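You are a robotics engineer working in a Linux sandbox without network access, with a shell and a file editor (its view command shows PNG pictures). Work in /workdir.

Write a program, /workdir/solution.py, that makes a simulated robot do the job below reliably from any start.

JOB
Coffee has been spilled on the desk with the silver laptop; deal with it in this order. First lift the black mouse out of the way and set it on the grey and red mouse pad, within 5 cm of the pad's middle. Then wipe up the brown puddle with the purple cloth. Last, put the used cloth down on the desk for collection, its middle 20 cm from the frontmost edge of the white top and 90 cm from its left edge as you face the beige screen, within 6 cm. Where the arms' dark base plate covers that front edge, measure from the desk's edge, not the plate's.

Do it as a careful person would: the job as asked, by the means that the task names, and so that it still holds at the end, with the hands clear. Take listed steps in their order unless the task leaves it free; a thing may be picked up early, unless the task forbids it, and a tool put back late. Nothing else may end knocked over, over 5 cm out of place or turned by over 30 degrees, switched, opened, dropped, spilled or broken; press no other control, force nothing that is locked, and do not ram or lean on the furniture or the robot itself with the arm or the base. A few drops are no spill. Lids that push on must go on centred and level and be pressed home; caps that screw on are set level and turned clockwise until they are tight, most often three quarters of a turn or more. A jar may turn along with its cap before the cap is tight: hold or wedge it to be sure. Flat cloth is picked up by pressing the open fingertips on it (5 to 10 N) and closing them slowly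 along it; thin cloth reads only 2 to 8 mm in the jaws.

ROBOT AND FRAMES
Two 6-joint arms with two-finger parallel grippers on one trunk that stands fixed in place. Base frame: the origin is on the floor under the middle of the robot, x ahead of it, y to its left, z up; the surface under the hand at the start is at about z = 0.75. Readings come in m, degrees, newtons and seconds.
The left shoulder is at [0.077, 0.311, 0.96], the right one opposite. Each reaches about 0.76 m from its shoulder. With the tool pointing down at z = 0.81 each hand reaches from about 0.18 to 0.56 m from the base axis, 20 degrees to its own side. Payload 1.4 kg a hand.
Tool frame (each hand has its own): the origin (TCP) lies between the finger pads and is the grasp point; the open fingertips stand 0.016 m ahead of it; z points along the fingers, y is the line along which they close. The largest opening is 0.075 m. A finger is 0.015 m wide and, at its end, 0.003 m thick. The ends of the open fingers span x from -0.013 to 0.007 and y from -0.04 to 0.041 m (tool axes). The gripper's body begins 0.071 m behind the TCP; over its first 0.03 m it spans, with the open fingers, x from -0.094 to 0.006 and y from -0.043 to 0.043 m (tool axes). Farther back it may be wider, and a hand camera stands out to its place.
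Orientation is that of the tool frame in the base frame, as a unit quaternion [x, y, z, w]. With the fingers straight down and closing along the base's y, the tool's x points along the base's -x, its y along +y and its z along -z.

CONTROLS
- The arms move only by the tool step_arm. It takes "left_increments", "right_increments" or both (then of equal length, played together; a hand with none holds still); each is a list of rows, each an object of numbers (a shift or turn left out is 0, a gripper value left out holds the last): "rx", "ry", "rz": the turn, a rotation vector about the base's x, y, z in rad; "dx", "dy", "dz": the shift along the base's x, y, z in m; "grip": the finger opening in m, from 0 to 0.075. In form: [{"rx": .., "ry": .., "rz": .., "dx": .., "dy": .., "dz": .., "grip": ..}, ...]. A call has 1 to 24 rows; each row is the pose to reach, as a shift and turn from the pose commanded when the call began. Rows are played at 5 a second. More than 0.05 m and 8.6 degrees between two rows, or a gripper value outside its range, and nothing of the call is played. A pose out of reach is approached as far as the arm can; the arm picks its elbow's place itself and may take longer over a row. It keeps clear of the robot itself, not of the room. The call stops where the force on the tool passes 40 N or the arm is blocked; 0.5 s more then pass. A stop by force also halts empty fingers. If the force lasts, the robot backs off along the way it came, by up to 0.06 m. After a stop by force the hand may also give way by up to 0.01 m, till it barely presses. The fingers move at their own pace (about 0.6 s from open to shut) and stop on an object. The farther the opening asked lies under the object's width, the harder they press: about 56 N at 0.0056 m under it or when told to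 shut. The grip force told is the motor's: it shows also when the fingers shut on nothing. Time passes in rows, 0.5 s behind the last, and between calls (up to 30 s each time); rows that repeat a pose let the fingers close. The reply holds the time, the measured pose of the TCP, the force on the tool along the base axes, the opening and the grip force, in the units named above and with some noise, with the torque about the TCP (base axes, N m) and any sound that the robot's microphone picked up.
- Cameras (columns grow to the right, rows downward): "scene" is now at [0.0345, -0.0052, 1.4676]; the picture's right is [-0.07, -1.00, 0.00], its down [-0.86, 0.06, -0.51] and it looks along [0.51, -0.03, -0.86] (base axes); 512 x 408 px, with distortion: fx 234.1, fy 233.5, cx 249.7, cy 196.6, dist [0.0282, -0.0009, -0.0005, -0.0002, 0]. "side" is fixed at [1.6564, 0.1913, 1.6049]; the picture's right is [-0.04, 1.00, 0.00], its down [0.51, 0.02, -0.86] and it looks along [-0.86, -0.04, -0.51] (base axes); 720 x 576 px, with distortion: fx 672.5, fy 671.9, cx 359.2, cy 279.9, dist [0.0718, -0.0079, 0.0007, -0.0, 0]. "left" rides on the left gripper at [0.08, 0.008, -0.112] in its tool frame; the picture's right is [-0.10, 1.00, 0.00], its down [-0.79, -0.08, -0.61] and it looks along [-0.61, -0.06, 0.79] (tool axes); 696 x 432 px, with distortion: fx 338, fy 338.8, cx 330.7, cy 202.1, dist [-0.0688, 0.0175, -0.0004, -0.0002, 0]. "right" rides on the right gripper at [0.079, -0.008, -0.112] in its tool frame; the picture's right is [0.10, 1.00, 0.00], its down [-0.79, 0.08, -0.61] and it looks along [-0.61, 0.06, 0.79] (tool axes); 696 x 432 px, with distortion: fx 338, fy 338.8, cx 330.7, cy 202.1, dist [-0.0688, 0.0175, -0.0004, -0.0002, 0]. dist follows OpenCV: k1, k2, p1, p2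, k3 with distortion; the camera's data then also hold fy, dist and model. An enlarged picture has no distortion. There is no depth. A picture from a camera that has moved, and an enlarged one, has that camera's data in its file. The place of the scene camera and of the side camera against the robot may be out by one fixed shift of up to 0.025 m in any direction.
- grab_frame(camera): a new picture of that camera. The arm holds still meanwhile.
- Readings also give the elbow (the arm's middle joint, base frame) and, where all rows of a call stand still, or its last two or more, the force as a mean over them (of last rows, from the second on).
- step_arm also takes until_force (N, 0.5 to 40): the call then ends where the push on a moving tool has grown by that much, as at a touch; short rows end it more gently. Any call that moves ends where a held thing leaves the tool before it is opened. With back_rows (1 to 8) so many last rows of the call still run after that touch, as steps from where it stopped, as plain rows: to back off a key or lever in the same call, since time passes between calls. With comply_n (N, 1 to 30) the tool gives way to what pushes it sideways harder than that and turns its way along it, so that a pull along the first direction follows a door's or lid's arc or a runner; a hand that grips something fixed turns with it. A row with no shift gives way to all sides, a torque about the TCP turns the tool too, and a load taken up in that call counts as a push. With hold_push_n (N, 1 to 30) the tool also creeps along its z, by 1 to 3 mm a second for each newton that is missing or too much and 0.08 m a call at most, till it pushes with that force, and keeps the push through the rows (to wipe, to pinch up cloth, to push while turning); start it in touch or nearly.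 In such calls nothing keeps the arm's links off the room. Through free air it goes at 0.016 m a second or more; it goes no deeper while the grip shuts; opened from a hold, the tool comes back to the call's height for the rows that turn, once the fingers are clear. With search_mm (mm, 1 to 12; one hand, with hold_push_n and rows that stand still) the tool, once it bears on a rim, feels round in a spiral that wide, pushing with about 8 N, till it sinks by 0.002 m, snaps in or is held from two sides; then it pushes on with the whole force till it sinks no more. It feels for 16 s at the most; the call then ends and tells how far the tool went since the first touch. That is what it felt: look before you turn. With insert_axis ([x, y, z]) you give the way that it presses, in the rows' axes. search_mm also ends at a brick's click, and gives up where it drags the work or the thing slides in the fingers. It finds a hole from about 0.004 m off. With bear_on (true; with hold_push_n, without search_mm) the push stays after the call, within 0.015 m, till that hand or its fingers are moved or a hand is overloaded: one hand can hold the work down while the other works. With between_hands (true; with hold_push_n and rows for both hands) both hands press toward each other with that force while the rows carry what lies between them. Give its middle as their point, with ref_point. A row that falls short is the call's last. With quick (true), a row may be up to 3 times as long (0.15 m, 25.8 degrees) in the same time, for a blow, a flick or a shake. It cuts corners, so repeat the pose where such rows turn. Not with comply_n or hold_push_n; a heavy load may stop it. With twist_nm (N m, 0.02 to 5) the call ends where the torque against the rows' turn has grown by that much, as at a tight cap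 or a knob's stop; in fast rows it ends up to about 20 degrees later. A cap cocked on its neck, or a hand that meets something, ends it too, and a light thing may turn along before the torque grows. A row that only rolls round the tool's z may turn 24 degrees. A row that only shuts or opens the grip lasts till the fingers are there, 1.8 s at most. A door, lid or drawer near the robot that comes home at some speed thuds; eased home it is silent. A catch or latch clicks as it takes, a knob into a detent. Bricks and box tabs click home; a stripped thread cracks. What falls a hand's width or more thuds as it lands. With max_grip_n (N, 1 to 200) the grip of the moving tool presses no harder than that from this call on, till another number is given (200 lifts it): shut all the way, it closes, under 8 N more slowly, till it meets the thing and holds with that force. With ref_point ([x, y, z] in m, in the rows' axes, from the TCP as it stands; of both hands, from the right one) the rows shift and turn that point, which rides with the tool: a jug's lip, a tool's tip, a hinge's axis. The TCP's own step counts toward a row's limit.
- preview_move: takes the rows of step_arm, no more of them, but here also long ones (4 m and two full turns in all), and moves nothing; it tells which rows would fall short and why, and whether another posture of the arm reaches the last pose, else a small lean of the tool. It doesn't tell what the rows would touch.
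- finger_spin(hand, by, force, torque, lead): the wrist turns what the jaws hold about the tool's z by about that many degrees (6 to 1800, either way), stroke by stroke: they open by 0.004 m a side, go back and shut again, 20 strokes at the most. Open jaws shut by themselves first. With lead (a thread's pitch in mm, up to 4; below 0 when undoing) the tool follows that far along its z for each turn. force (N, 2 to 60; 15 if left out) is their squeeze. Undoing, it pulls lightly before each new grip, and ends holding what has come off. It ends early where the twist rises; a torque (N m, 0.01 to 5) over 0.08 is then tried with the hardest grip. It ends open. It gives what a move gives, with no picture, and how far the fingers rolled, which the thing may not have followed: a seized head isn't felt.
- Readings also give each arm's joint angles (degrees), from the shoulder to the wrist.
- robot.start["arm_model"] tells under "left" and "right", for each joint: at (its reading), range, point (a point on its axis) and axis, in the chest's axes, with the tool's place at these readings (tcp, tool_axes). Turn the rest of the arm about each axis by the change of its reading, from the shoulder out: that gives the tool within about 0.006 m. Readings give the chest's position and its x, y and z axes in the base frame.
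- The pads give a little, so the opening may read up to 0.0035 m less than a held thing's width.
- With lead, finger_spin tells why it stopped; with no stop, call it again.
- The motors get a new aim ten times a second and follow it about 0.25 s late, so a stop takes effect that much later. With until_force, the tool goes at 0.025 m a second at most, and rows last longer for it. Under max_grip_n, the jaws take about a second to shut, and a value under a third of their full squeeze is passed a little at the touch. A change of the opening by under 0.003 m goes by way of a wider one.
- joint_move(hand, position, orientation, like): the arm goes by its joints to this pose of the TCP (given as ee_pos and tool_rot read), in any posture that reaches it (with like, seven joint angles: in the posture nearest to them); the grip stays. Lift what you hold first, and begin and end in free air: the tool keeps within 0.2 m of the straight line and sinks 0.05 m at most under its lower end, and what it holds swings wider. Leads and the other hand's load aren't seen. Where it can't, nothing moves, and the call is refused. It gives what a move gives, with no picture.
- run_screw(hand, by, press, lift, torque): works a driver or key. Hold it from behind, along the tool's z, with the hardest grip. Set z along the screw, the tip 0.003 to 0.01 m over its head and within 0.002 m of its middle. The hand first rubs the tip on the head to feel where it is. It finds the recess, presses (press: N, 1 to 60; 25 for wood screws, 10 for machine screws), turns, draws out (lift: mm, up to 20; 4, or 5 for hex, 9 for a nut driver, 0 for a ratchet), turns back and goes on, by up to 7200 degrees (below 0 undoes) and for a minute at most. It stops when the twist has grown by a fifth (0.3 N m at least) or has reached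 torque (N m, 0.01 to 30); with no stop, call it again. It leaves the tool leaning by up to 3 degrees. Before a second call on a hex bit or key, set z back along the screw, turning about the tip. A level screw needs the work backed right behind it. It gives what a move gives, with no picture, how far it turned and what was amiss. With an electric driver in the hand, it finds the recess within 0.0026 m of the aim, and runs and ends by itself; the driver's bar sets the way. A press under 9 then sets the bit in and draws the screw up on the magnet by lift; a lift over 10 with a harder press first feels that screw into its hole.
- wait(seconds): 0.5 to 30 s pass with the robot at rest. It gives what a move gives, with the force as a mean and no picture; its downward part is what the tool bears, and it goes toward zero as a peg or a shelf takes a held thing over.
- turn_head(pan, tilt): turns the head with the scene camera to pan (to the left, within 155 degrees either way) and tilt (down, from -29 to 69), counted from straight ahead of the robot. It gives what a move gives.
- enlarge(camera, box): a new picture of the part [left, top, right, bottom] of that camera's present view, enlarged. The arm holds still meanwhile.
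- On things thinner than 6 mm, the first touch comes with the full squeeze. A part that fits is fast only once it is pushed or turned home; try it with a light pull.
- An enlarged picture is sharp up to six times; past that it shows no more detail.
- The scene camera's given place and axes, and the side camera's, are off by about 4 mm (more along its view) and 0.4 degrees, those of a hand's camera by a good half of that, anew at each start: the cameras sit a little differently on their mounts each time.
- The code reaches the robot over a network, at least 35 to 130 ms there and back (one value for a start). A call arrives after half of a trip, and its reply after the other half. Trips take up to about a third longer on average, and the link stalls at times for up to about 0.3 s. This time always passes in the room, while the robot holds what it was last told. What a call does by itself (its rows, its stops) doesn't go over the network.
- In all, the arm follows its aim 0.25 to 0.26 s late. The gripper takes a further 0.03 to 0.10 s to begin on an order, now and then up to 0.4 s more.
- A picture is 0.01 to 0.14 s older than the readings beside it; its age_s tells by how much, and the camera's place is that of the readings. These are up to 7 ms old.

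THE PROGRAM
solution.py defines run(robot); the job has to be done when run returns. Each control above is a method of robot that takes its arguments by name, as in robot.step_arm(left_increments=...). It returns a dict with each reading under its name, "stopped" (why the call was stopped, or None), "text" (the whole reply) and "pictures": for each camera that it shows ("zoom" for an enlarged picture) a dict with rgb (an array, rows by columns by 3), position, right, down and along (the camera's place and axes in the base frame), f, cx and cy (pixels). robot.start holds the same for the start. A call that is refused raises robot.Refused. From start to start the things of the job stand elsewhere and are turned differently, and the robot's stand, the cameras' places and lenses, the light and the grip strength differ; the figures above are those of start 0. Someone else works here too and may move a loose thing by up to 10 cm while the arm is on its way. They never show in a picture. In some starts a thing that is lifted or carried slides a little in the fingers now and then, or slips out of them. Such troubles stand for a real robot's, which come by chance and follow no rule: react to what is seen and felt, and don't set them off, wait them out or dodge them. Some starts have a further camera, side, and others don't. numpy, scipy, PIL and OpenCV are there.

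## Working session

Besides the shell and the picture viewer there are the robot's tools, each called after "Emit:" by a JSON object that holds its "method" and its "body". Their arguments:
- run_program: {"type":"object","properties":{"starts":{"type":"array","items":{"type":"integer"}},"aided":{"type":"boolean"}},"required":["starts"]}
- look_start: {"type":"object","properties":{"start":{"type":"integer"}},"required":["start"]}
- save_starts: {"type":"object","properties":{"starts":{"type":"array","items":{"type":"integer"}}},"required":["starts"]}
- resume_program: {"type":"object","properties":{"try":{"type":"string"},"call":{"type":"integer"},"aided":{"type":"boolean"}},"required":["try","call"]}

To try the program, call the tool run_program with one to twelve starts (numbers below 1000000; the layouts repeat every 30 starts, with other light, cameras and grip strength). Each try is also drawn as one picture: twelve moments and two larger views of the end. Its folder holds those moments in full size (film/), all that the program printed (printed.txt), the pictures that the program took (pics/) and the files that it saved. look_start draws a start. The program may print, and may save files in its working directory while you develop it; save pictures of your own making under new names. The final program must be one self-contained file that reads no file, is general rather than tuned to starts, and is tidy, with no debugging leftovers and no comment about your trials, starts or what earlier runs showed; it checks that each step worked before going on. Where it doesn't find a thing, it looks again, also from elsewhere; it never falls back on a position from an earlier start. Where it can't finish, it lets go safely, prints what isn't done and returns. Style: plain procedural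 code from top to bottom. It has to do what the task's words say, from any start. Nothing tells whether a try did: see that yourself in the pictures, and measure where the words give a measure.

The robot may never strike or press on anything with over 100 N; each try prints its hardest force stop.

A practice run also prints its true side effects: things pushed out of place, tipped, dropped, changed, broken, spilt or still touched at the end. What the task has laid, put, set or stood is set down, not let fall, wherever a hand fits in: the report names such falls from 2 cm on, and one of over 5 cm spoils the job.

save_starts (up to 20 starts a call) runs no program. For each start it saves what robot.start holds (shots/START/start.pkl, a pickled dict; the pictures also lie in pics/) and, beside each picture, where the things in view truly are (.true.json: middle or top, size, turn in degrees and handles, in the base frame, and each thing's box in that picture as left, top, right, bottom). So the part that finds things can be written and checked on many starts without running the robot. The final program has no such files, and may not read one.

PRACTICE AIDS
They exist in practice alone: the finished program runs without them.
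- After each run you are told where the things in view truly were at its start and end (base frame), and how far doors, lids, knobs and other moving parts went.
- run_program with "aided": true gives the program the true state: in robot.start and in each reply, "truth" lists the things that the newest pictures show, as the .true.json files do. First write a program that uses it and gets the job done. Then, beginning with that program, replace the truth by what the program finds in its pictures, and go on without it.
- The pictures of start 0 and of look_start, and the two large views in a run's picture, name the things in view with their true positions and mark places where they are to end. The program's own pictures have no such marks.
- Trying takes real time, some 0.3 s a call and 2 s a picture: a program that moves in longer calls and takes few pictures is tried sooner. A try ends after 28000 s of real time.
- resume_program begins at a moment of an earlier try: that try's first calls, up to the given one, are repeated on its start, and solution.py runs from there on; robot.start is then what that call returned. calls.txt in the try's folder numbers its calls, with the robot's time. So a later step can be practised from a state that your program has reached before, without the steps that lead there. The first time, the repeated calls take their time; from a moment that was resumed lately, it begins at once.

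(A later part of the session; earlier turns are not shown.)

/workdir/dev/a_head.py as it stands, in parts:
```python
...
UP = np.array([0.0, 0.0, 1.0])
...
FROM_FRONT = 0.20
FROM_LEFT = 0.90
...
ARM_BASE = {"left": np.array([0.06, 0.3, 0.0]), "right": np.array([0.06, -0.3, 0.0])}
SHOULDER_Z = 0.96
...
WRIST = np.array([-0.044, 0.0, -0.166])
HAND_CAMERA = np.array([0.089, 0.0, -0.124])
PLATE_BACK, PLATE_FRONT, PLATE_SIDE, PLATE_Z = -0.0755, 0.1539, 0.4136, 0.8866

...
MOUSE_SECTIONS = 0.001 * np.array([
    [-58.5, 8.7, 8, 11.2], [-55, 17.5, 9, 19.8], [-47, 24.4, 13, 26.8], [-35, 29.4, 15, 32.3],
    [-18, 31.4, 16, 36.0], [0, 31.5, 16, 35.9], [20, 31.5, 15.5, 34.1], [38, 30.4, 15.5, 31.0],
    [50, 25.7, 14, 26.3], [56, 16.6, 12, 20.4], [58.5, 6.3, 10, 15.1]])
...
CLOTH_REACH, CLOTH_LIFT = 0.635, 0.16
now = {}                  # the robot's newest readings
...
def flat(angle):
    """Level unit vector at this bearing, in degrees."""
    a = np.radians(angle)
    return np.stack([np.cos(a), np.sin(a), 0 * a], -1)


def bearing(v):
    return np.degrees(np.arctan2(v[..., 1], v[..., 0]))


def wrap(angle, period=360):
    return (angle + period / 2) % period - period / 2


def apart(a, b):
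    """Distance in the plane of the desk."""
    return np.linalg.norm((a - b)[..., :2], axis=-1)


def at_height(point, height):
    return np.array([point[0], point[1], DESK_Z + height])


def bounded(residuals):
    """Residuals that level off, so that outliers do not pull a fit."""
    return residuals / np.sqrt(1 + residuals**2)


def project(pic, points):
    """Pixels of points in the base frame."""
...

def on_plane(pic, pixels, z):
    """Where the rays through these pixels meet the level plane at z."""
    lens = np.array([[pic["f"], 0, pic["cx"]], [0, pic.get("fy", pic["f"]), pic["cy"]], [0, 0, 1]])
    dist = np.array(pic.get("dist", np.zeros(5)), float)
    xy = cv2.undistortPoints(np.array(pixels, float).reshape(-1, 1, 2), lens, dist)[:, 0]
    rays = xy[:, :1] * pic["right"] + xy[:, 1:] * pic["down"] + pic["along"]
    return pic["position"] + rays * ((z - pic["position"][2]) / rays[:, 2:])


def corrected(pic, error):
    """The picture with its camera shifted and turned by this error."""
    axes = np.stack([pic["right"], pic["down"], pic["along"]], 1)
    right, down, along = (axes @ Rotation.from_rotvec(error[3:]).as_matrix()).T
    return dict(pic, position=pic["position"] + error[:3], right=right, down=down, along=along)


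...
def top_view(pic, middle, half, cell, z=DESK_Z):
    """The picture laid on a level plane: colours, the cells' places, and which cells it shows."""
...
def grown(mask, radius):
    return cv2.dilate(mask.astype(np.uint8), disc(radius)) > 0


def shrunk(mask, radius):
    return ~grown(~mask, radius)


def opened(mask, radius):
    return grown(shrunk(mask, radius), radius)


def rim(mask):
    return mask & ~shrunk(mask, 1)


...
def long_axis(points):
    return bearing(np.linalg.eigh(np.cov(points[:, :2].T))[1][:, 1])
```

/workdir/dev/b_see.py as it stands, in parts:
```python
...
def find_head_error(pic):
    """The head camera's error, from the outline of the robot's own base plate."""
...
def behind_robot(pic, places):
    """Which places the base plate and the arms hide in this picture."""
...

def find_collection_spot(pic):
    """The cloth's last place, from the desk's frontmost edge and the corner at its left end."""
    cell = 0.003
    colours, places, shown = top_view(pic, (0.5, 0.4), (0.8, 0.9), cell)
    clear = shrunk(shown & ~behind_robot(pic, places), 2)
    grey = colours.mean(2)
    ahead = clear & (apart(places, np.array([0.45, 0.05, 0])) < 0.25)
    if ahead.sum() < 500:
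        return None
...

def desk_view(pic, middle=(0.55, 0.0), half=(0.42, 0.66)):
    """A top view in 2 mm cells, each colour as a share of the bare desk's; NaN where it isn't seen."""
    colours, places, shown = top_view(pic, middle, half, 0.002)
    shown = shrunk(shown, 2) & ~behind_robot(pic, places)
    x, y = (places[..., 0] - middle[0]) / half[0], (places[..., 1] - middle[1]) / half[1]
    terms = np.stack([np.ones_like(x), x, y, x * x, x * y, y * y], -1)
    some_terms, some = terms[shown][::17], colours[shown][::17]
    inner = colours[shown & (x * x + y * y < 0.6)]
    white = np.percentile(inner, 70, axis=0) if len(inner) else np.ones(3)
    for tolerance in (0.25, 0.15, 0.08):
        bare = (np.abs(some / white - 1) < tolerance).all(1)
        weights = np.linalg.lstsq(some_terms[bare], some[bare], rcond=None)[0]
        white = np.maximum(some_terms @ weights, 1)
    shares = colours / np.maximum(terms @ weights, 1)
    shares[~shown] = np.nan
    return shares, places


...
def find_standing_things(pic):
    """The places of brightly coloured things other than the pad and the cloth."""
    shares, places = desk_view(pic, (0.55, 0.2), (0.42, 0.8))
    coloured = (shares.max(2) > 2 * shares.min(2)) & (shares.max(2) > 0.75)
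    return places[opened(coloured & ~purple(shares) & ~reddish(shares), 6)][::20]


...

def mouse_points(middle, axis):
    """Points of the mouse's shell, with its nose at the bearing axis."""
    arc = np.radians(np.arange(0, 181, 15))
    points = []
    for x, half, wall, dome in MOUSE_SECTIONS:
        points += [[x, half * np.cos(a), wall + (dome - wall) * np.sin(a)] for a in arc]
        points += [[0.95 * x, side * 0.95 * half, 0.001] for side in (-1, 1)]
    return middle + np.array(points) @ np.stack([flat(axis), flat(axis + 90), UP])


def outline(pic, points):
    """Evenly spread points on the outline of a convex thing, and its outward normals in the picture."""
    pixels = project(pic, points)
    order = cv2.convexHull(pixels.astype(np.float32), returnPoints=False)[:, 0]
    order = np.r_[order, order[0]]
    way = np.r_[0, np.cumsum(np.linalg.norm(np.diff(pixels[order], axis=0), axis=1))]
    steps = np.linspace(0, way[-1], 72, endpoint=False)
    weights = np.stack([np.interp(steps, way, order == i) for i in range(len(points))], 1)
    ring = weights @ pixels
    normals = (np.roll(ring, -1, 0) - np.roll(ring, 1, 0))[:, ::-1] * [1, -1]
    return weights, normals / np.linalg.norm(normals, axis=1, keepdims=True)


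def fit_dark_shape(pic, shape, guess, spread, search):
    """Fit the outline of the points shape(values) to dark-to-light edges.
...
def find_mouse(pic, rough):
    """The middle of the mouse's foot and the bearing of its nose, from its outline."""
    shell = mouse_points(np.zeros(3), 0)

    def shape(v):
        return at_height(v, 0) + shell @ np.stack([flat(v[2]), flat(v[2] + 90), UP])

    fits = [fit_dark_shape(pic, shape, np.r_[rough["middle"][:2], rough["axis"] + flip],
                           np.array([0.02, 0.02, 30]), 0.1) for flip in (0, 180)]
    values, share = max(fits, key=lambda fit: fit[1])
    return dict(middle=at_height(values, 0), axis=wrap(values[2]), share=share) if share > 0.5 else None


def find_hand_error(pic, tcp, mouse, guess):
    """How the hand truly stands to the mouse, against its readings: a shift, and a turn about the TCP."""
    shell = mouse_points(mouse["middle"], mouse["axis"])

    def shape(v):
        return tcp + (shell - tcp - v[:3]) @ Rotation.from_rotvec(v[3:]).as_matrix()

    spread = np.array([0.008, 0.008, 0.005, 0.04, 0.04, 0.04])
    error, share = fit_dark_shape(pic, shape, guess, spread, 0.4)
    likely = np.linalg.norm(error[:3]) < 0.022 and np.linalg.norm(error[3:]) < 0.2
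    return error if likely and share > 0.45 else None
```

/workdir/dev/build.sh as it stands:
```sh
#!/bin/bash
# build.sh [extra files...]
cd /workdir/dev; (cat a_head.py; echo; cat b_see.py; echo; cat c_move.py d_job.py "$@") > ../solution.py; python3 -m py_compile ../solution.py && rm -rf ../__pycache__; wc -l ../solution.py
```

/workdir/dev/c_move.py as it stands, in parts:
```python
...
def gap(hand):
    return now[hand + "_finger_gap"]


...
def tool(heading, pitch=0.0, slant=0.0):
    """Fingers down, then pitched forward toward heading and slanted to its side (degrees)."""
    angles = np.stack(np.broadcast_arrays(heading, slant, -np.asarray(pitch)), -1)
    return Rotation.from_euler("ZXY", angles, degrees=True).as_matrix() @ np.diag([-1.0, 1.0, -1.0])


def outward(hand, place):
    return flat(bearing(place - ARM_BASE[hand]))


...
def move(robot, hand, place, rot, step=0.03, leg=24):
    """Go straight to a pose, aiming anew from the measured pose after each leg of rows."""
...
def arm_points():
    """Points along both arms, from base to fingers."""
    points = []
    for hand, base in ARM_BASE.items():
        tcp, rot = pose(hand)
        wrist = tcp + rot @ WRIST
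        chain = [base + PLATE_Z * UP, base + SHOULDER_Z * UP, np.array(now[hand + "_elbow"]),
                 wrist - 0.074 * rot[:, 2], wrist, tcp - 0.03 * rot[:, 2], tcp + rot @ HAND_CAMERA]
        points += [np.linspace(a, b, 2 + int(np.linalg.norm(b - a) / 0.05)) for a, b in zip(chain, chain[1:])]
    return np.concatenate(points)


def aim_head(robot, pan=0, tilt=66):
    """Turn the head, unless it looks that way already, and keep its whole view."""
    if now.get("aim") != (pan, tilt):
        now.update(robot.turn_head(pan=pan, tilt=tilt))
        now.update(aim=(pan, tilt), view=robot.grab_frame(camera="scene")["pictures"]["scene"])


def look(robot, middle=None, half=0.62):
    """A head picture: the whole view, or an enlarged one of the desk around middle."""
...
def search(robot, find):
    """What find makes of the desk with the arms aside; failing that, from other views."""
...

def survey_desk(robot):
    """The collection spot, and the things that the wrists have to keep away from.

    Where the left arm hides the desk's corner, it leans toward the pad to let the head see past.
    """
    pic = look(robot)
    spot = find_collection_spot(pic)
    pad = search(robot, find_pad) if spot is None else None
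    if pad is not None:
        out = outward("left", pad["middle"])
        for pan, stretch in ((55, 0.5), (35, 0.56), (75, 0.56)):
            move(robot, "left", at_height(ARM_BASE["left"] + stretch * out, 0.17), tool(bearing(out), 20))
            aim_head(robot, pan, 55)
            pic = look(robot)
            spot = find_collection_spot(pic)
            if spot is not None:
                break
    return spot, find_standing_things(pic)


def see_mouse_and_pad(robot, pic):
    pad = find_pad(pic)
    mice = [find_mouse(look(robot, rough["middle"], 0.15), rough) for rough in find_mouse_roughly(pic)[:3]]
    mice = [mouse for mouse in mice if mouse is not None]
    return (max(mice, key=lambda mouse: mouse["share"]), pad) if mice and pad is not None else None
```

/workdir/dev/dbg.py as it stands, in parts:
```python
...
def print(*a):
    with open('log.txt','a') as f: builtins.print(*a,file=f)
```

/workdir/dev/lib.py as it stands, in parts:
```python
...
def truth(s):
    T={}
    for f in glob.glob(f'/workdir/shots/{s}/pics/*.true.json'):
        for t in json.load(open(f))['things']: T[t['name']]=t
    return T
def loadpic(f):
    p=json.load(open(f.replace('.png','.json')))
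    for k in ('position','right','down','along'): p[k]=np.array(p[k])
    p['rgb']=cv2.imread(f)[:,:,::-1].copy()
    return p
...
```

```bash
cd /workdir/dev && python3 - <<'E'
s=open('a_head.py').read()
a=s.index('def on_plane');b=s.index('def corrected')
s=s[:a]+'''def rays_through(pic, pixels):
    lens = np.array([[pic["f"], 0, pic["cx"]], [0, pic.get("fy", pic["f"]), pic["cy"]], [0, 0, 1]])
    dist = np.array(pic.get("dist", np.zeros(5)), float)
    xy = cv2.undistortPoints(np.array(pixels, float).reshape(-1, 1, 2), lens, dist)[:, 0]
    return xy[:, :1] * pic["right"] + xy[:, 1:] * pic["down"] + pic["along"]


def on_plane(pic, pixels, z):
    """Where the rays through these pixels meet the level plane at z."""
    rays = rays_through(pic, pixels)
    return pic["position"] + rays * ((z - pic["position"][2]) / rays[:, 2:])


'''+s[b:]
open('a_head.py','w').write(s)
E
cat > t6.py <<'E'
exec(open('a_head.py').read()+open('b_see.py').read())
from lib import loadpic,truth
import glob,time
np.set_printoptions(precision=1,suppress=True,linewidth=200)
GRIPPER=np.array([[x,side*y,z] for side in(-1,1) for x,y,z in ((0.008,0.044,0.02),(0.03,0.09,-0.05),(-0.03,0.09,-0.09))])
ims=[]
def find_hand_tilt(pic,tcp,rot,desk_axis):
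    grey=(255*(pic['rgb'].mean(2)/255)**.6).astype(np.uint8)
    ends=cv2.createLineSegmentDetector().detect(grey)[0].reshape(-1,2,2)
    lengths=np.linalg.norm(ends[:,0]-ends[:,1],axis=1)
    gripper=cv2.convexHull(project(pic,tcp+GRIPPER@rot.T).astype(np.float32))
    keep=(lengths>22)&[cv2.pointPolygonTest(gripper,e.mean(0).tolist(),False)<0 for e in ends]
    ends,lengths=ends[keep],lengths[keep]
    n=np.cross(rays_through(pic,ends[:,0]),rays_through(pic,ends[:,1]));n/=np.linalg.norm(n,axis=1)[:,None]
    room=np.stack([flat(desk_axis),flat(desk_axis+90),UP])
    def askew(t): return np.abs(room@Rotation.from_rotvec(t).as_matrix()@n.T).min(-2)
    def misfit(t,sc): return np.concatenate([bounded(askew(t)/sc)*np.sqrt(lengths/40),t/0.04],-1)
    G=np.radians(np.stack(np.meshgrid(*[np.arange(-8,8.1,1.)]*3),-1).reshape(-1,3))
    t=least_squares(misfit,G[(misfit(G,0.012)**2).sum(1).argmin()],x_scale=.01,args=(0.008,)).x
    im=pic['rgb'][:,:,::-1].copy();cv2.polylines(im,[gripper.astype(np.int32)],True,(255,0,0),2)
    for e,a in zip(ends,askew(t)): cv2.line(im,*map(tuple,e.astype(int).tolist()),(0,255,0) if a<.008 else (0,0,255),2)
    ims.append(cv2.resize(im,None,fx=.5,fy=.5,interpolation=cv2.INTER_AREA))
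    return t,int(lengths[askew(t)<.008].sum())
def handpose(pic):
    A=np.stack([pic['right'],pic['down'],pic['along']],1)@np.array([[-.1,.995,0],[-.787,-.079,-.612],[-.609,-.061,.791]])
    return pic['position']-A@[.08,.008,-.112],A
if __name__=='__main__':
  for d in sorted(glob.glob('../runs/00[75]*'))[::-1]:
    s=int(d.split('start')[1]);print(s,end=' ')
    for f in sorted(glob.glob(d+'/pics/*left.png'))[1:4]:
        p=loadpic(f);t,w=find_hand_tilt(p,*handpose(p),-45*(s%30==4));print(np.degrees(t),w,end=' | ')
    print()
  ims=ims[:10]+ims[10::3][2:]
  cv2.imwrite('/tmp/m.png',np.vstack([np.hstack(ims[i:i+4]) for i in (0,4,8)]))
E
python3 t6.py
```

```text
45 [0.8 0.3 0.3] 1083 | 
37 [ 0.5 -0.4 -1.1] 1277 | [ 0.5 -0.3 -0.8] 1173 | 
36 [ 0.7  0.8 -0.8] 571 | [ 0.8 -1.7 -0.5] 504 | 
35 [-3.9  1.4  1. ] 585 | [-3.8 -0.1  1.5] 352 | 
34 [ 2.4 -1.4 -0.6] 973 | [ 2.3 -1.4 -0.7] 615 | 
30 [-1.7 -0.3  0.4] 897 | [-1.8 -0.4 -0. ] 409 | 
5 [-3.7  1.3  1.7] 1096 | [-4.   0.1 -0. ] 951 | [-4.2  0.1 -1.8] 855 | 
4 [ 2.9 -1.5 -0.1] 1622 | [ 3.  -1.4 -0.4] 1535 | [ 1.  -3.5  0.2] 1160 | 
13 [-2.1  1.8  1. ] 568 | [-0.2  1.8  0.7] 469 | [-1.1  0.3  0. ] 35 | 
1 [0.8 1.2 1.4] 715 | [0.9 1.6 0.8] 327 | [0.9 2.3 0.4] 102 | 
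```

View /tmp/m.png

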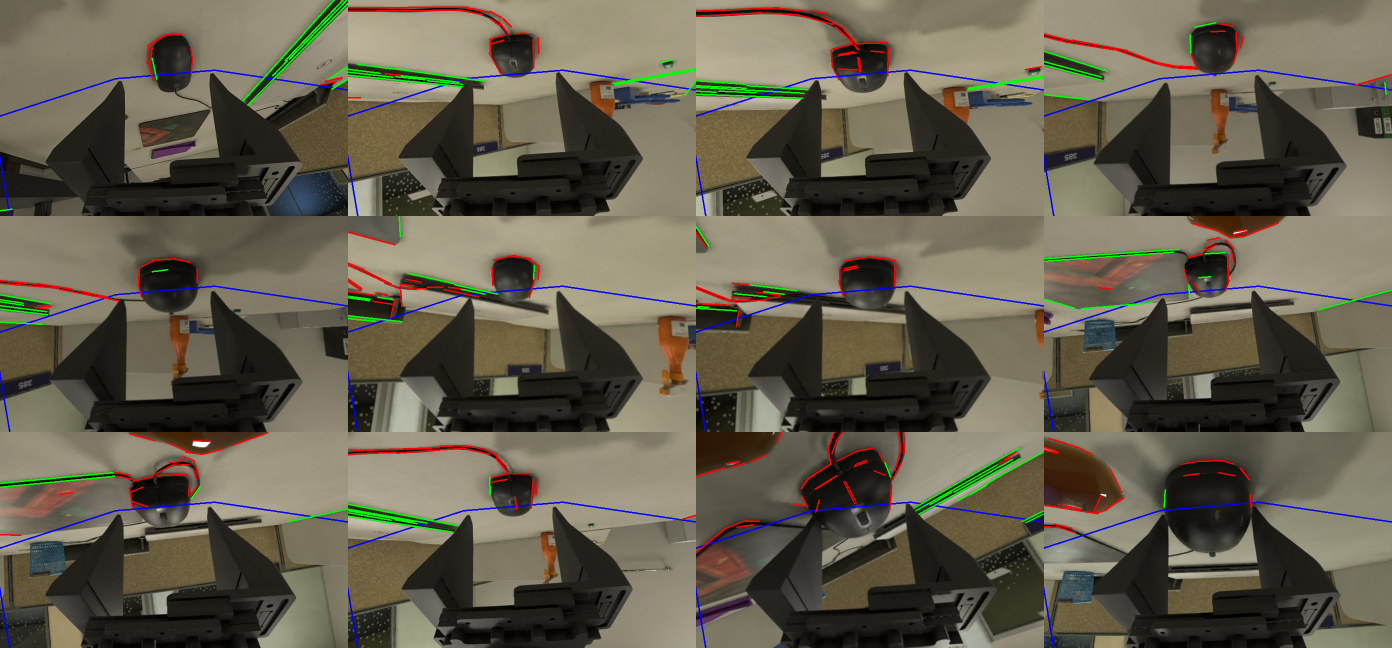

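```bash
cd /workdir/dev && python3 - <<'E'
import t6
from t6 import *
p=loadpic('../runs/007_start30/pics/021_left.png');tcp,A=handpose(p)
r=rays_through(p,[(243,165),(410,150),(110,310),(565,280),(175,430),(530,420)])@A;c=(p['position']-tcp)@A
print(((c+r*(-c[0]/r[:,:1]))*1000))
E
sed -i 's/^GRIPPER=.*/GRIPPER=np.array([[0,side*y,z] for side in(-1,1) for y,z in ((0.046,0.028),(0.07,-0.055),(0.045,-0.11))])/' t6.py; python3 t6.py
```

```text
[[  0.  -42.3  26.4]
 [  0.   37.1  26.7]
 [  0.  -67.9 -53.2]
 [  0.   66.4 -52.6]
 [  0.  -34.7 -86. ]
 [  0.   41.3 -86.8]]
45 [ 0.9 -1.1  0.6] 2215 | 
37 [ 0.5 -0.4 -1.1] 1776 | [ 0.5 -0.4 -1.1] 1823 | 
36 [ 1.5 -0.2  2. ] 1222 | [ 1.2 -0.   1.6] 1371 | 
35 [-4.  -0.5  1.3] 1447 | [-4.1 -0.6  1.2] 1396 | 
34 [ 2.4 -1.4 -0.5] 2495 | [ 2.6 -1.5 -0.3] 1946 | 
30 [-1.4  0.8  1.6] 1554 | [-1.6  0.4  1.1] 1487 | 
5 [-3.8 -0.6  1.1] 2006 | [-3.8 -0.8  0.7] 1772 | [-3.7 -1.   1.5] 1430 | 
4 [ 2.9 -1.5 -0.1] 2680 | [ 3.  -1.4 -0.3] 2640 | [ 2.9 -1.5 -0.2] 2143 | 
13 [-1.5  0.7  2. ] 1516 | [-1.5  0.7  2.1] 1360 | [-1.4  0.8  2.1] 1049 | 
1 [0.9 2.9 1.3] 2111 | [1.  2.7 0.7] 1730 | [1.  2.6 1.7] 1741 | 
```

View /tmp/m.png

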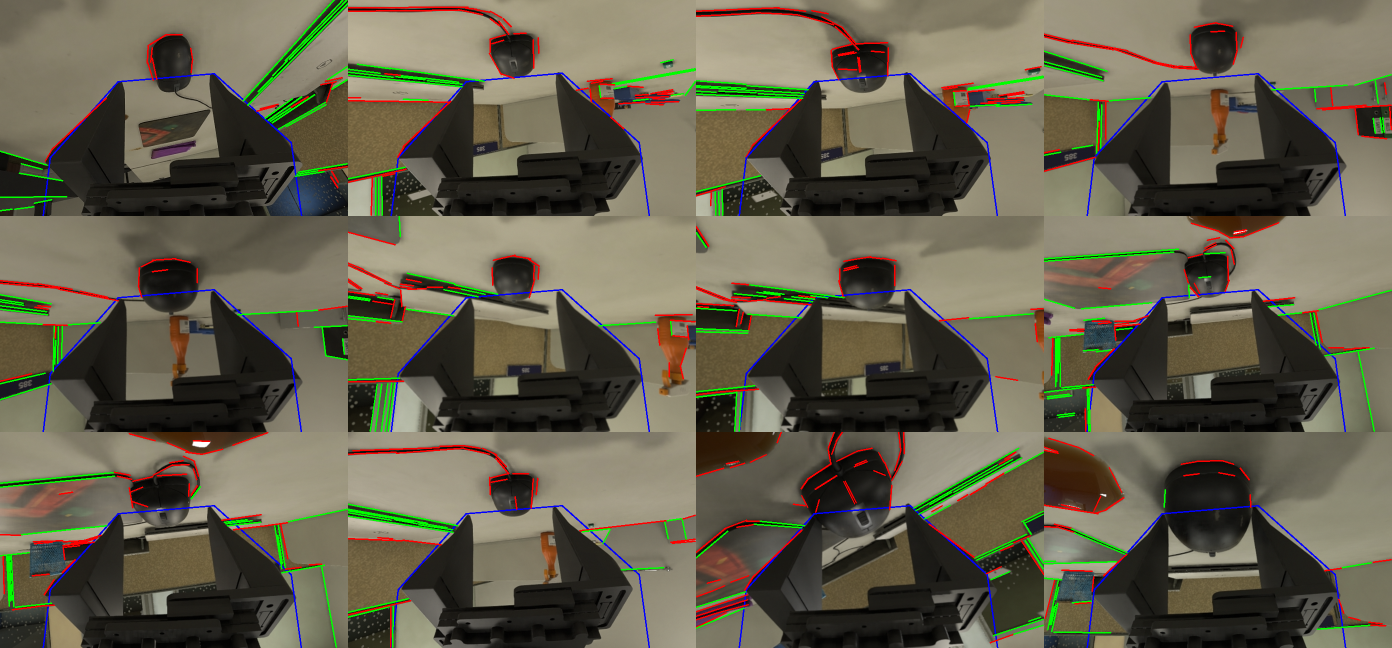

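```bash
cd /workdir/dev && python3 - <<'E'
s=open('b_see.py').read()
a=s.index('def find_collection_spot');b=s.index('def desk_view')
s=s[:a]+'''def find_desk(pic):
    """The bearing into the desk and the collection spot, from its frontmost edge and its left one."""
    cell = 0.003
    colours, places, shown = top_view(pic, (0.5, 0.4), (0.8, 0.9), cell)
    clear = shrunk(shown & ~behind_robot(pic, places), 2)
    grey = colours.mean(2)
    ahead = clear & (apart(places, np.array([0.45, 0.15, 0])) < 0.35)
    if ahead.sum() < 500:
        return None
    white = np.percentile(grey[ahead], 80)
    top = rim(opened(grey > 0.55 * white, 2)) & clear
    floor = opened((grey < 0.42 * white) & clear, 4)
    lighter = bearing(np.stack(np.gradient(cv2.GaussianBlur(grey, (0, 0), 2)), -1))
    points, normals = places[top & grown(floor, 4)], lighter[top & grown(floor, 4)]

    # Of the long straight edges that have the robot on their floor side, take the frontmost.
    edges = []
    for _ in range(4):
        lines = []
        for angle in np.arange(-80, 80, 0.5):
            facing, offsets = np.abs(wrap(normals - angle)) < 15, points @ flat(angle)
            counts, bins = np.histogram(offsets[facing], np.arange(0, 0.7, cell))
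            middle = bins[np.convolve(counts, [1, 1, 1], "same").argmax()] + cell / 2
            lines.append(facing & (np.abs(offsets - middle) < 2 * cell))
        longest = max(lines, key=np.sum)
        if longest.sum() * cell > 0.12:
            angle = wrap(long_axis(points[longest]) + 90, 180)
            edges.append((np.mean(points[longest] @ flat(angle)) - cell / 2, angle, points[longest]))
        points, normals = points[~longest], normals[~longest]
    if not edges:
        return None
    front, angle, line = min(edges, key=lambda edge: edge[0])
    inward, leftward = flat(angle), flat(angle + 90)

    # The left edge starts at right angles where the front edge ends.
    depth = places @ inward - front
    past_end = places @ leftward - np.percentile(line @ leftward, 98)
    facing = np.abs(wrap(lighter - angle + 90)) < 25
    side = places[top & facing & (np.abs(depth - 0.05) < 0.035) & (np.abs(past_end) < 0.05)]
    if len(side) * cell < 0.03:
        return None
    left = np.median(side @ leftward) + cell / 2
    spot = at_height((front + FROM_FRONT) * inward + (left - FROM_LEFT) * leftward, 0)
    in_reach = any(apart(spot, base) < CLOTH_REACH for base in ARM_BASE.values())
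    return dict(axis=angle, spot=spot, standing=find_standing_things(pic)) if in_reach else None


'''+s[b:]
a=s.index('def find_hand_error')
s=s[:a]+'''def find_hand_tilt(pic, tcp, rot, desk):
    """How the hand is truly turned against its readings, from the room's level and upright edges."""
    grey = (255 * (pic["rgb"].mean(2) / 255)**0.6).astype(np.uint8)
    gripper = cv2.convexHull(project(pic, tcp + GRIPPER_OUTLINE @ rot.T).astype(np.float32))
    found = cv2.createLineSegmentDetector().detect(grey)[0]
    edges = np.array([ends for ends in ([] if found is None else found.reshape(-1, 2, 2))
                      if np.linalg.norm(ends[0] - ends[1]) > 22
                      and cv2.pointPolygonTest(gripper, ends.mean(0).tolist(), True) < -8])
    if len(edges) < 4:
        return np.zeros(3)
    weights = np.sqrt(np.linalg.norm(edges[:, 0] - edges[:, 1], axis=1) / 40)
    planes = np.cross(rays_through(pic, edges[:, 0]), rays_through(pic, edges[:, 1]))
    planes /= np.linalg.norm(planes, axis=1, keepdims=True)
    room = np.stack([flat(desk["axis"]), flat(desk["axis"] + 90), UP])

    def misfit(tilt, scale):
        askew = np.abs(room @ Rotation.from_rotvec(tilt).as_matrix() @ planes.T).min(-2)
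        return np.concatenate([weights * bounded(askew / scale), tilt / 0.04], -1)

    tilts = np.radians(np.stack(np.meshgrid(*[np.arange(-8, 9)] * 3), -1).reshape(-1, 3))
    guess = tilts[(misfit(tilts, 0.012)**2).sum(1).argmin()]
    return least_squares(misfit, guess, x_scale=0.01, args=(0.008,)).x


def find_hand_shift(pic, tcp, tilt, mouse):
    """How the hand is truly shifted against the mouse; None if the mouse isn't where it was."""
    def shape(v):
        shell = mouse_points(mouse["middle"], mouse["axis"] + v[3])
        return tcp + (shell - tcp - v[:3]) @ Rotation.from_rotvec(tilt).as_matrix()

    values, share = fit_dark_shape(pic, shape, np.zeros(4), np.array([0.01, 0.01, 0.006, 2]), 0.4)
    return values[:3] if share > 0.4 and np.linalg.norm(values[:3]) < 0.025 and abs(values[3]) < 7 else None

'''
a=s.index('def mouse_points');b=s.index('def outline')
s=s[:a]+'''def mouse_points(middle, axis):
    """Points of the mouse's shell and foot, with its nose at the bearing axis."""
    along, half, wall, dome = MOUSE_SECTIONS.T[..., None]
    arc = np.radians(np.arange(0, 181, 15))
    shell = np.stack(np.broadcast_arrays(along, half * np.cos(arc), wall + (dome - wall) * np.sin(arc)), -1)
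    foot = np.stack(np.broadcast_arrays(0.95 * along, half * [-0.95, 0.95], 0.001), -1)
    return middle + np.concatenate([shell, foot], 1).reshape(-1, 3) @ np.stack([flat(axis), flat(axis + 90), UP])


'''+s[b:]
s=s.replace('''    shell = mouse_points(np.zeros(3), 0)

    def shape(v):
        return at_height(v, 0) + shell @ np.stack([flat(v[2]), flat(v[2] + 90), UP])
''','''    def shape(v):
        return mouse_points(at_height(v, 0), v[2])
''')
open('b_see.py','w').write(s)
s=open('a_head.py').read()
s=s.replace('''PLATE_BACK,''','''GRIPPER_OUTLINE = np.array([[0, side * y, z] for side in (-1, 1)
                            for y, z in ((0.044, 0.026), (0.068, -0.053), (0.045, -0.11))])
PLATE_BACK,''',1)
open('a_head.py','w').write(s)
E
./build.sh; cat > off.py <<'E'
exec(open('a_head.py').read()+open('b_see.py').read()+open('c_move.py').read()+open('d_job.py').read())
from lib import loadpic,truth
import glob,time
np.set_printoptions(precision=1,suppress=True,linewidth=200)
def fake(pose_l,pose_r):
    from reach import ik
    for h,(p,R) in (('left',pose_l),('right',pose_r)):
        L,q=ik(h,p,R);now[h+'_ee_pos']=p;now[h+'_tool_rot']=Rotation.from_matrix(R).as_quat()
        now[h+'_elbow']=ARM_BASE[h]+flat(q[0])*(.02+.264*np.sin(np.radians(q[1])))+UP*(.96+.264*np.cos(np.radians(q[1])))
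    return arm_points()
PK={h:(ARM_BASE[h]+.22*flat(a)+UP,tool(a)) for h,a in(('left',28),('right',-28))}
def handpose(pic):
    A=np.stack([pic['right'],pic['down'],pic['along']],1)@np.array([[-.1,.995,0],[-.787,-.079,-.612],[-.609,-.061,.791]])
    return pic['position']-A@[.08,.008,-.112],A
ims=[]
def draw(pic,pts):
    uv=project(pic,pts);m=(uv.max(0)+uv.min(0))/2;h=np.ptp(uv,axis=0).max()*0.65;k=130/h
    im=cv2.warpAffine((255*(pic['rgb'][:,:,::-1]/255.)**.6).astype(np.uint8),np.array([[k,0,130-k*m[0]],[0,k,130-k*m[1]]]),(260,260),flags=cv2.INTER_CUBIC)
    cv2.polylines(im,[cv2.convexHull(((uv-m)*k+130).round().astype(np.int32))],True,(0,255,0),1);ims.append(im)
def sheet(n=6):
    a=ims+[ims[0]*0]*(-len(ims)%n);cv2.imwrite('/tmp/m.png',np.vstack([np.hstack(a[i:i+n]) for i in range(0,len(a),n)]))
E
cat > t7.py <<'E'
exec(open('off.py').read())
for s in (30,34,35,36,37,45):
    P=f'../runs/007_start{s}/pics/';T=truth(s%30)
    sc=[loadpic(f) for f in sorted(glob.glob(P+'*scene.png'))]
    e=find_head_error(sc[1]);goal=np.array([.396,.099,.75]) if s==34 else np.array(T['mouse pad']['centre'])+[-.283,.004,-.001]
    out=outward('left',np.array(T['mouse pad']['centre']));print(s,e*1000)
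    for p in sc[2::2]:
        lean=abs(bearing(p['along']))>10
        arms=fake((at_height(ARM_BASE['left']+.5*out,.17),tool(bearing(out),20)) if lean else PK['left'],PK['right'])
        if not lean and s!=34: 
            print('   parked',find_desk(dict(corrected(p,e),arms=arms)));continue
        e2=e.copy();Rz=Rotation.from_euler('z',bearing(p['along']),degrees=True);e2[:3]=Rz.apply(e[:3])
        q=corrected(p,e);e3=find_head_error(q)
        for pp in (q,corrected(p,e2),q if e3 is None else corrected(q,e3)):
            d=find_desk(dict(pp,arms=arms));print('  ',d and ((d['spot']-goal)[:2]*1000,round(float(d['axis']),1)),end='')
        print(None if e3 is None else e3*1000)
    m=dict(middle=at_height(T['mouse']['centre'],0),axis=T['mouse']['yaw']+90)
    if s==34:m=dict(middle=np.array([0.6784, 0.0393, 0.75]),axis=145)
    if s==35:m=dict(middle=np.array([0.6917, 0.1819, 0.75]),axis=34.9)
    for f in sorted(glob.glob(P+'*left.png'))[1:3]:
        p=loadpic(f);tcp,R=handpose(p);t=find_hand_tilt(p,tcp,R,dict(axis=-45*(s==34)))
        sh=lambda v: tcp+(mouse_points(m['middle'],m['axis']+v[3])-tcp-v[:3])@Rotation.from_rotvec(t).as_matrix()
        v,share=fit_dark_shape(p,sh,np.zeros(4),np.array([.01,.01,.006,2]),.4);draw(p,sh(v))
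        print('     hand',np.degrees(t),v[:3]*1000,'lat',round(v[:3]@R[:,1]*1000,1),round(v[3],1),round(share,2))
sheet()
E
python3 t7.py
```

```text
971 ../solution.py
30 [ -3.8   1.8 -15.7  -0.7   0.9  -0.2]
   parked None
   (array([-76.1, 363.3]), -16.9)   (array([-75.9, 360.6]), -17.0)   (array([-69.8, 370.1]), -17.1)[ 4.5 -0.4  3.6  0.5  1.1  0.5]
     hand [-1.4  0.9  1.7] [-2.5  3.3 -1.2] lat 3.6 -0.5 0.74
     hand [-1.6  0.4  1.1] [-4.4  1.3 -1.9] lat 4.5 -1.0 0.78
34 [ -5.7  -3.  -18.6  -2.4   2.3  -0.6]
   (array([5. , 0.9]), -44.8)   (array([5. , 0.9]), -44.8)   (array([ 2.1, -2.1]), -44.8)[ 0.7  0.5 -0.7 -0.8  0.5 -0.2]
     hand [ 2.4 -1.4 -0.5] [ 1.6 -1.5 -0.8] lat -0.3 -0.0 0.71
     hand [ 2.6 -1.5 -0.3] [ 0.8 -0.  -0.2] lat 0.4 -1.4 0.69
35 [-1.   5.9 -3.7 -0.8  0.4 -4.4]
   parked None
   None   None   None[ 2.5 -4.2  3.3  0.1  0.4  0. ]
   None   None   None[ 0.1 -1.6 -1.1  0.3  0.2 -0. ]
   (array([-72.4, 374.2]), -17.2)   (array([-77. , 368.3]), -17.2)   (array([-72.4, 374.2]), -17.2)None
     hand [-4.  -0.5  1.3] [-5.1  3.8  0.7] lat 6.0 -0.8 0.78
     hand [-4.  -0.6  1.2] [-4.4  0.8  0.2] lat 3.1 0.5 0.64
36 [-15.9  -5.2   1.   -0.4  -1.4  -2.6]
   parked None
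   (array([-64.3, 375.1]), -16.3)   (array([-55.2, 365. ]), -16.4)   None[ 6.  -7.1 -1.6 -0.1  0.6 -0.2]
   None   None   None[ 2.  -3.1 -1.8  0.2  0.2 -0.2]
   parked None
     hand [ 1.5 -0.2  2. ] [ 2.   5.1 -0.8] lat -1.0 -0.7 0.72
     hand [ 1.2 -0.   1.6] [ 3.   1.  -2.3] lat -2.6 -1.1 0.76
37 [ -5.8  -7.4 -11.2   0.5   2.9   4.5]
   parked None
   (array([-72.4, 357. ]), -16.8)   (array([-64.1, 356.1]), -16.8)   (array([-68. , 360.4]), -16.8)[ 2.7 -2.3  3.3  0.2  0.3 -0.3]
     hand [ 0.5 -0.4 -1.1] [-1.9  0.4  4.7] lat 1.7 -0.4 0.69
     hand [ 0.5 -0.4 -1.1] [-1.1 -1.4  4.3] lat 0.0 -0.9 0.75
45 [-4.3  4.2 -7.7 -1.2 -2.4  2.5]
   parked None
   (array([-65., 357.]), -16.5)   (array([-67.3, 351.2]), -16.6)   (array([-65.7, 354.7]), -16.6)[ 0.2  0.3 -1.5  0.2  0.1  0.2]
     hand [ 0.9 -1.1  0.6] [0.4 0.6 3.3] lat 1.0 -0.3 0.79
```

View /tmp/m.png

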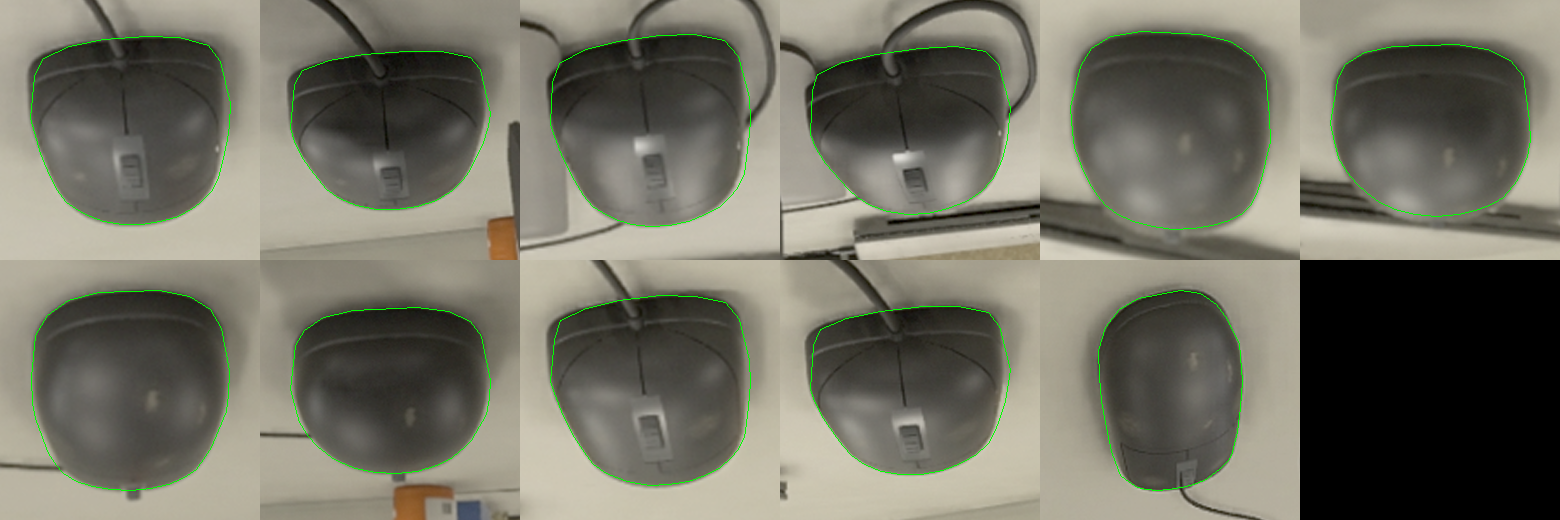

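```bash
cd /workdir/dev && cat > t8.py <<'E'
src=open('off.py').read().replace("open('b_see.py').read()","open('b_see.py').read().replace('    if not edges:\\n','    D.update(locals())\\n    if not edges:\\n')")
D={};exec(src)
o=[]
for s,k in ((35,4),(35,8),(30,4)):
    P=f'../runs/007_start{s}/pics/';T=truth(s%30)
    sc=[loadpic(f) for f in sorted(glob.glob(P+'*scene.png'))]
    e=find_head_error(sc[1]);out=outward('left',np.array(T['mouse pad']['centre']))
    find_desk(dict(corrected(sc[k],e),arms=fake((at_height(ARM_BASE['left']+.5*out,.17),tool(bearing(out),20)),PK['right'])))
    im=(D['colours']*np.where(D['clear'],1.3,.5)[...,None]).clip(0,255).astype(np.uint8);im[D['floor']]=(0,60,0);im[D['top']]=(0,0,255)
    for f,a,l in D['edges']:
        ij=((l[:,:2]-D['places'][0,0,:2])/.003).round().astype(int);im[ij[:,0],ij[:,1]]=(255,0,0);print(s,round(f,3),round(a,1),len(l))
    o.append(im[::-1,::-1,::-1][:,:500])
cv2.imwrite('/tmp/m.png',np.hstack(o))
E
python3 t8.py
```

```text
35 -0.012 -15.4 98
35 0.108 -0.2 93
35 0.799 -0.0 42
35 0.109 -0.0 94
35 -0.054 -17.2 61
35 0.8 0.0 42
30 0.154 -0.1 109
30 -0.02 -16.9 99
```

View /tmp/m.png

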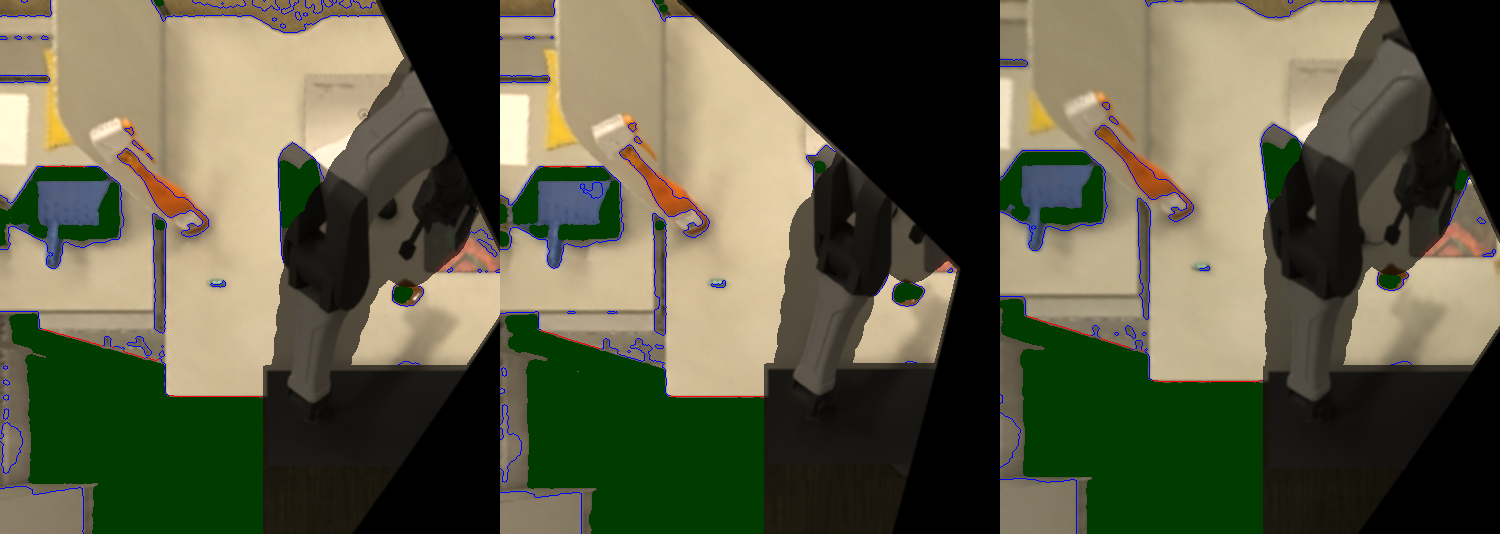

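```bash
cd /workdir/dev && python3 - <<'E'
s=open('b_see.py').read()
s=s.replace('''    # Of the long straight edges that have the robot on their floor side, take the frontmost.
''','''    # Of the long straight edges that have the robot on their floor side, take the frontmost.
    # Upright edges of other furniture point at the camera's foot in this view.
''')
s=s.replace('''            edges.append((np.mean(points[longest] @ flat(angle)) - cell / 2, angle, points[longest]))
''','''            offset = np.mean(points[longest] @ flat(angle)) - cell / 2
            if offset > pic["position"] @ flat(angle) + 0.04:
                edges.append((offset, angle, points[longest]))
''').replace("np.arange(0, 0.7, cell)","np.arange(-0.1, 0.7, cell)")
open('b_see.py','w').write(s)

s=open('c_move.py').read()
s=s.replace('''        wrist = tcp + rot @ WRIST
        chain = [base + PLATE_Z * UP, base + SHOULDER_Z * UP, np.array(now[hand + "_elbow"]),
                 wrist''','''        elbow, wrist = np.array(now[hand + "_elbow"]), tcp + rot @ WRIST
        chain = [base + PLATE_Z * UP, base + SHOULDER_Z * UP, elbow, 0.7 * elbow + 0.3 * wrist + 0.08 * UP,
                 wrist''')
a=s.index('def survey_desk');b=s.index('def see_mouse_and_pad')
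s=s[:a]+'''def survey_desk(robot):
    """Find the desk's edges. Where the left arm hides their corner, it leans toward the pad."""
    desk = find_desk(look(robot))
    pad = search(robot, find_pad) if desk is None else None
    if pad is not None:
        out = outward("left", pad["middle"])
        move(robot, "left", at_height(ARM_BASE["left"] + 0.5 * out, 0.17), tool(bearing(out), 20))
        for pan in (55, 35, 75):
            aim_head(robot, pan, 55)
            desk = find_desk(look(robot))
            if desk is not None:
                break
    return desk


'''+s[b:]
open('c_move.py','w').write(s)
E
python3 t7.py | grep -v hand
cat >> trace.py <<'E'
import json as _js
_play2=play
def play(robot,hand,rows,**o):
    r=_play2(robot,hand,rows,**o)
    with open('arm.jsonl','a') as f: print(_js.dumps(dict(h=hand,n=len(rows),last=rows[-1],odd=bool(now['stopped'] or 'out of reach' in now['text']),p=now[hand+'_ee_pos'],r=now[hand+'_tool_rot'],q=now[hand+'_joint angles'],F=now[hand+'_force'],M=now[hand+'_moment'],gap=gap(hand),p0=robot.start[hand+'_ee_pos'],r0=robot.start[hand+'_tool_rot'],F0=robot.start[hand+'_force'])),file=f)
    return r
E
```

```text
30 [ -3.8   1.8 -15.7  -0.7   0.9  -0.2]
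   parked None
   (array([-5.3,  1.5]), 0.0)   (array([-5.9, -1.6]), -0.1)   (array([0.8, 4.2]), -0.1)[ 4.5 -0.4  3.6  0.5  1.1  0.5]
34 [ -5.7  -3.  -18.6  -2.4   2.3  -0.6]
   None   None   None[ 0.7  0.5 -0.7 -0.8  0.5 -0.2]
35 [-1.   5.9 -3.7 -0.8  0.4 -4.4]
   parked None
   (array([-1.9,  3.2]), -0.1)   (array([-3.5,  0.5]), 0.0)   (array([8.3, 4.4]), 0.4)[ 2.5 -4.2  3.3  0.1  0.4  0. ]
   (array([2.6, 3.7]), 0.1)   (array([-0.2,  3.8]), 0.1)   (array([3.2, 0.7]), 0.1)[ 0.1 -1.6 -1.1  0.3  0.2 -0. ]
   (array([-1. ,  3.4]), -0.0)   (array([-5.4, -2.4]), 0.1)   (array([-1. ,  3.4]), -0.0)None
36 [-15.9  -5.2   1.   -0.4  -1.4  -2.6]
   parked None
   (array([-6.3, 17.2]), -0.1)   (array([5.8, 8.3]), -0.1)   (array([-0.3,  8.2]), -0.1)[ 6.  -7.1 -1.6 -0.1  0.6 -0.2]
   None   None   (array([ -93.6, -163.5]), 0.2)[ 2.  -3.1 -1.8  0.2  0.2 -0.2]
   parked None
37 [ -5.8  -7.4 -11.2   0.5   2.9   4.5]
   parked None
   (array([-4. ,  1.1]), -0.1)   (array([ 5.5, -1.7]), -0.1)   (array([4.9, 2.1]), 0.2)[ 2.7 -2.3  3.3  0.2  0.3 -0.3]
45 [-4.3  4.2 -7.7 -1.2 -2.4  2.5]
   parked None
   (array([-0.3,  2.3]), -0.1)   (array([ 0.6, -3.5]), 0.0)   (array([0.7, 2.4]), -0.0)[ 0.2  0.3 -1.5  0.2  0.1  0.2]
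```

```bash
cd /workdir/dev && sed -i 's/((35,4),(35,8),(30,4))/((34,2),)/; s/fake((at_height.*20)),PK/fake(PK["left"],PK/' t8.py && python3 t8.py
```

```text
(no output)
```

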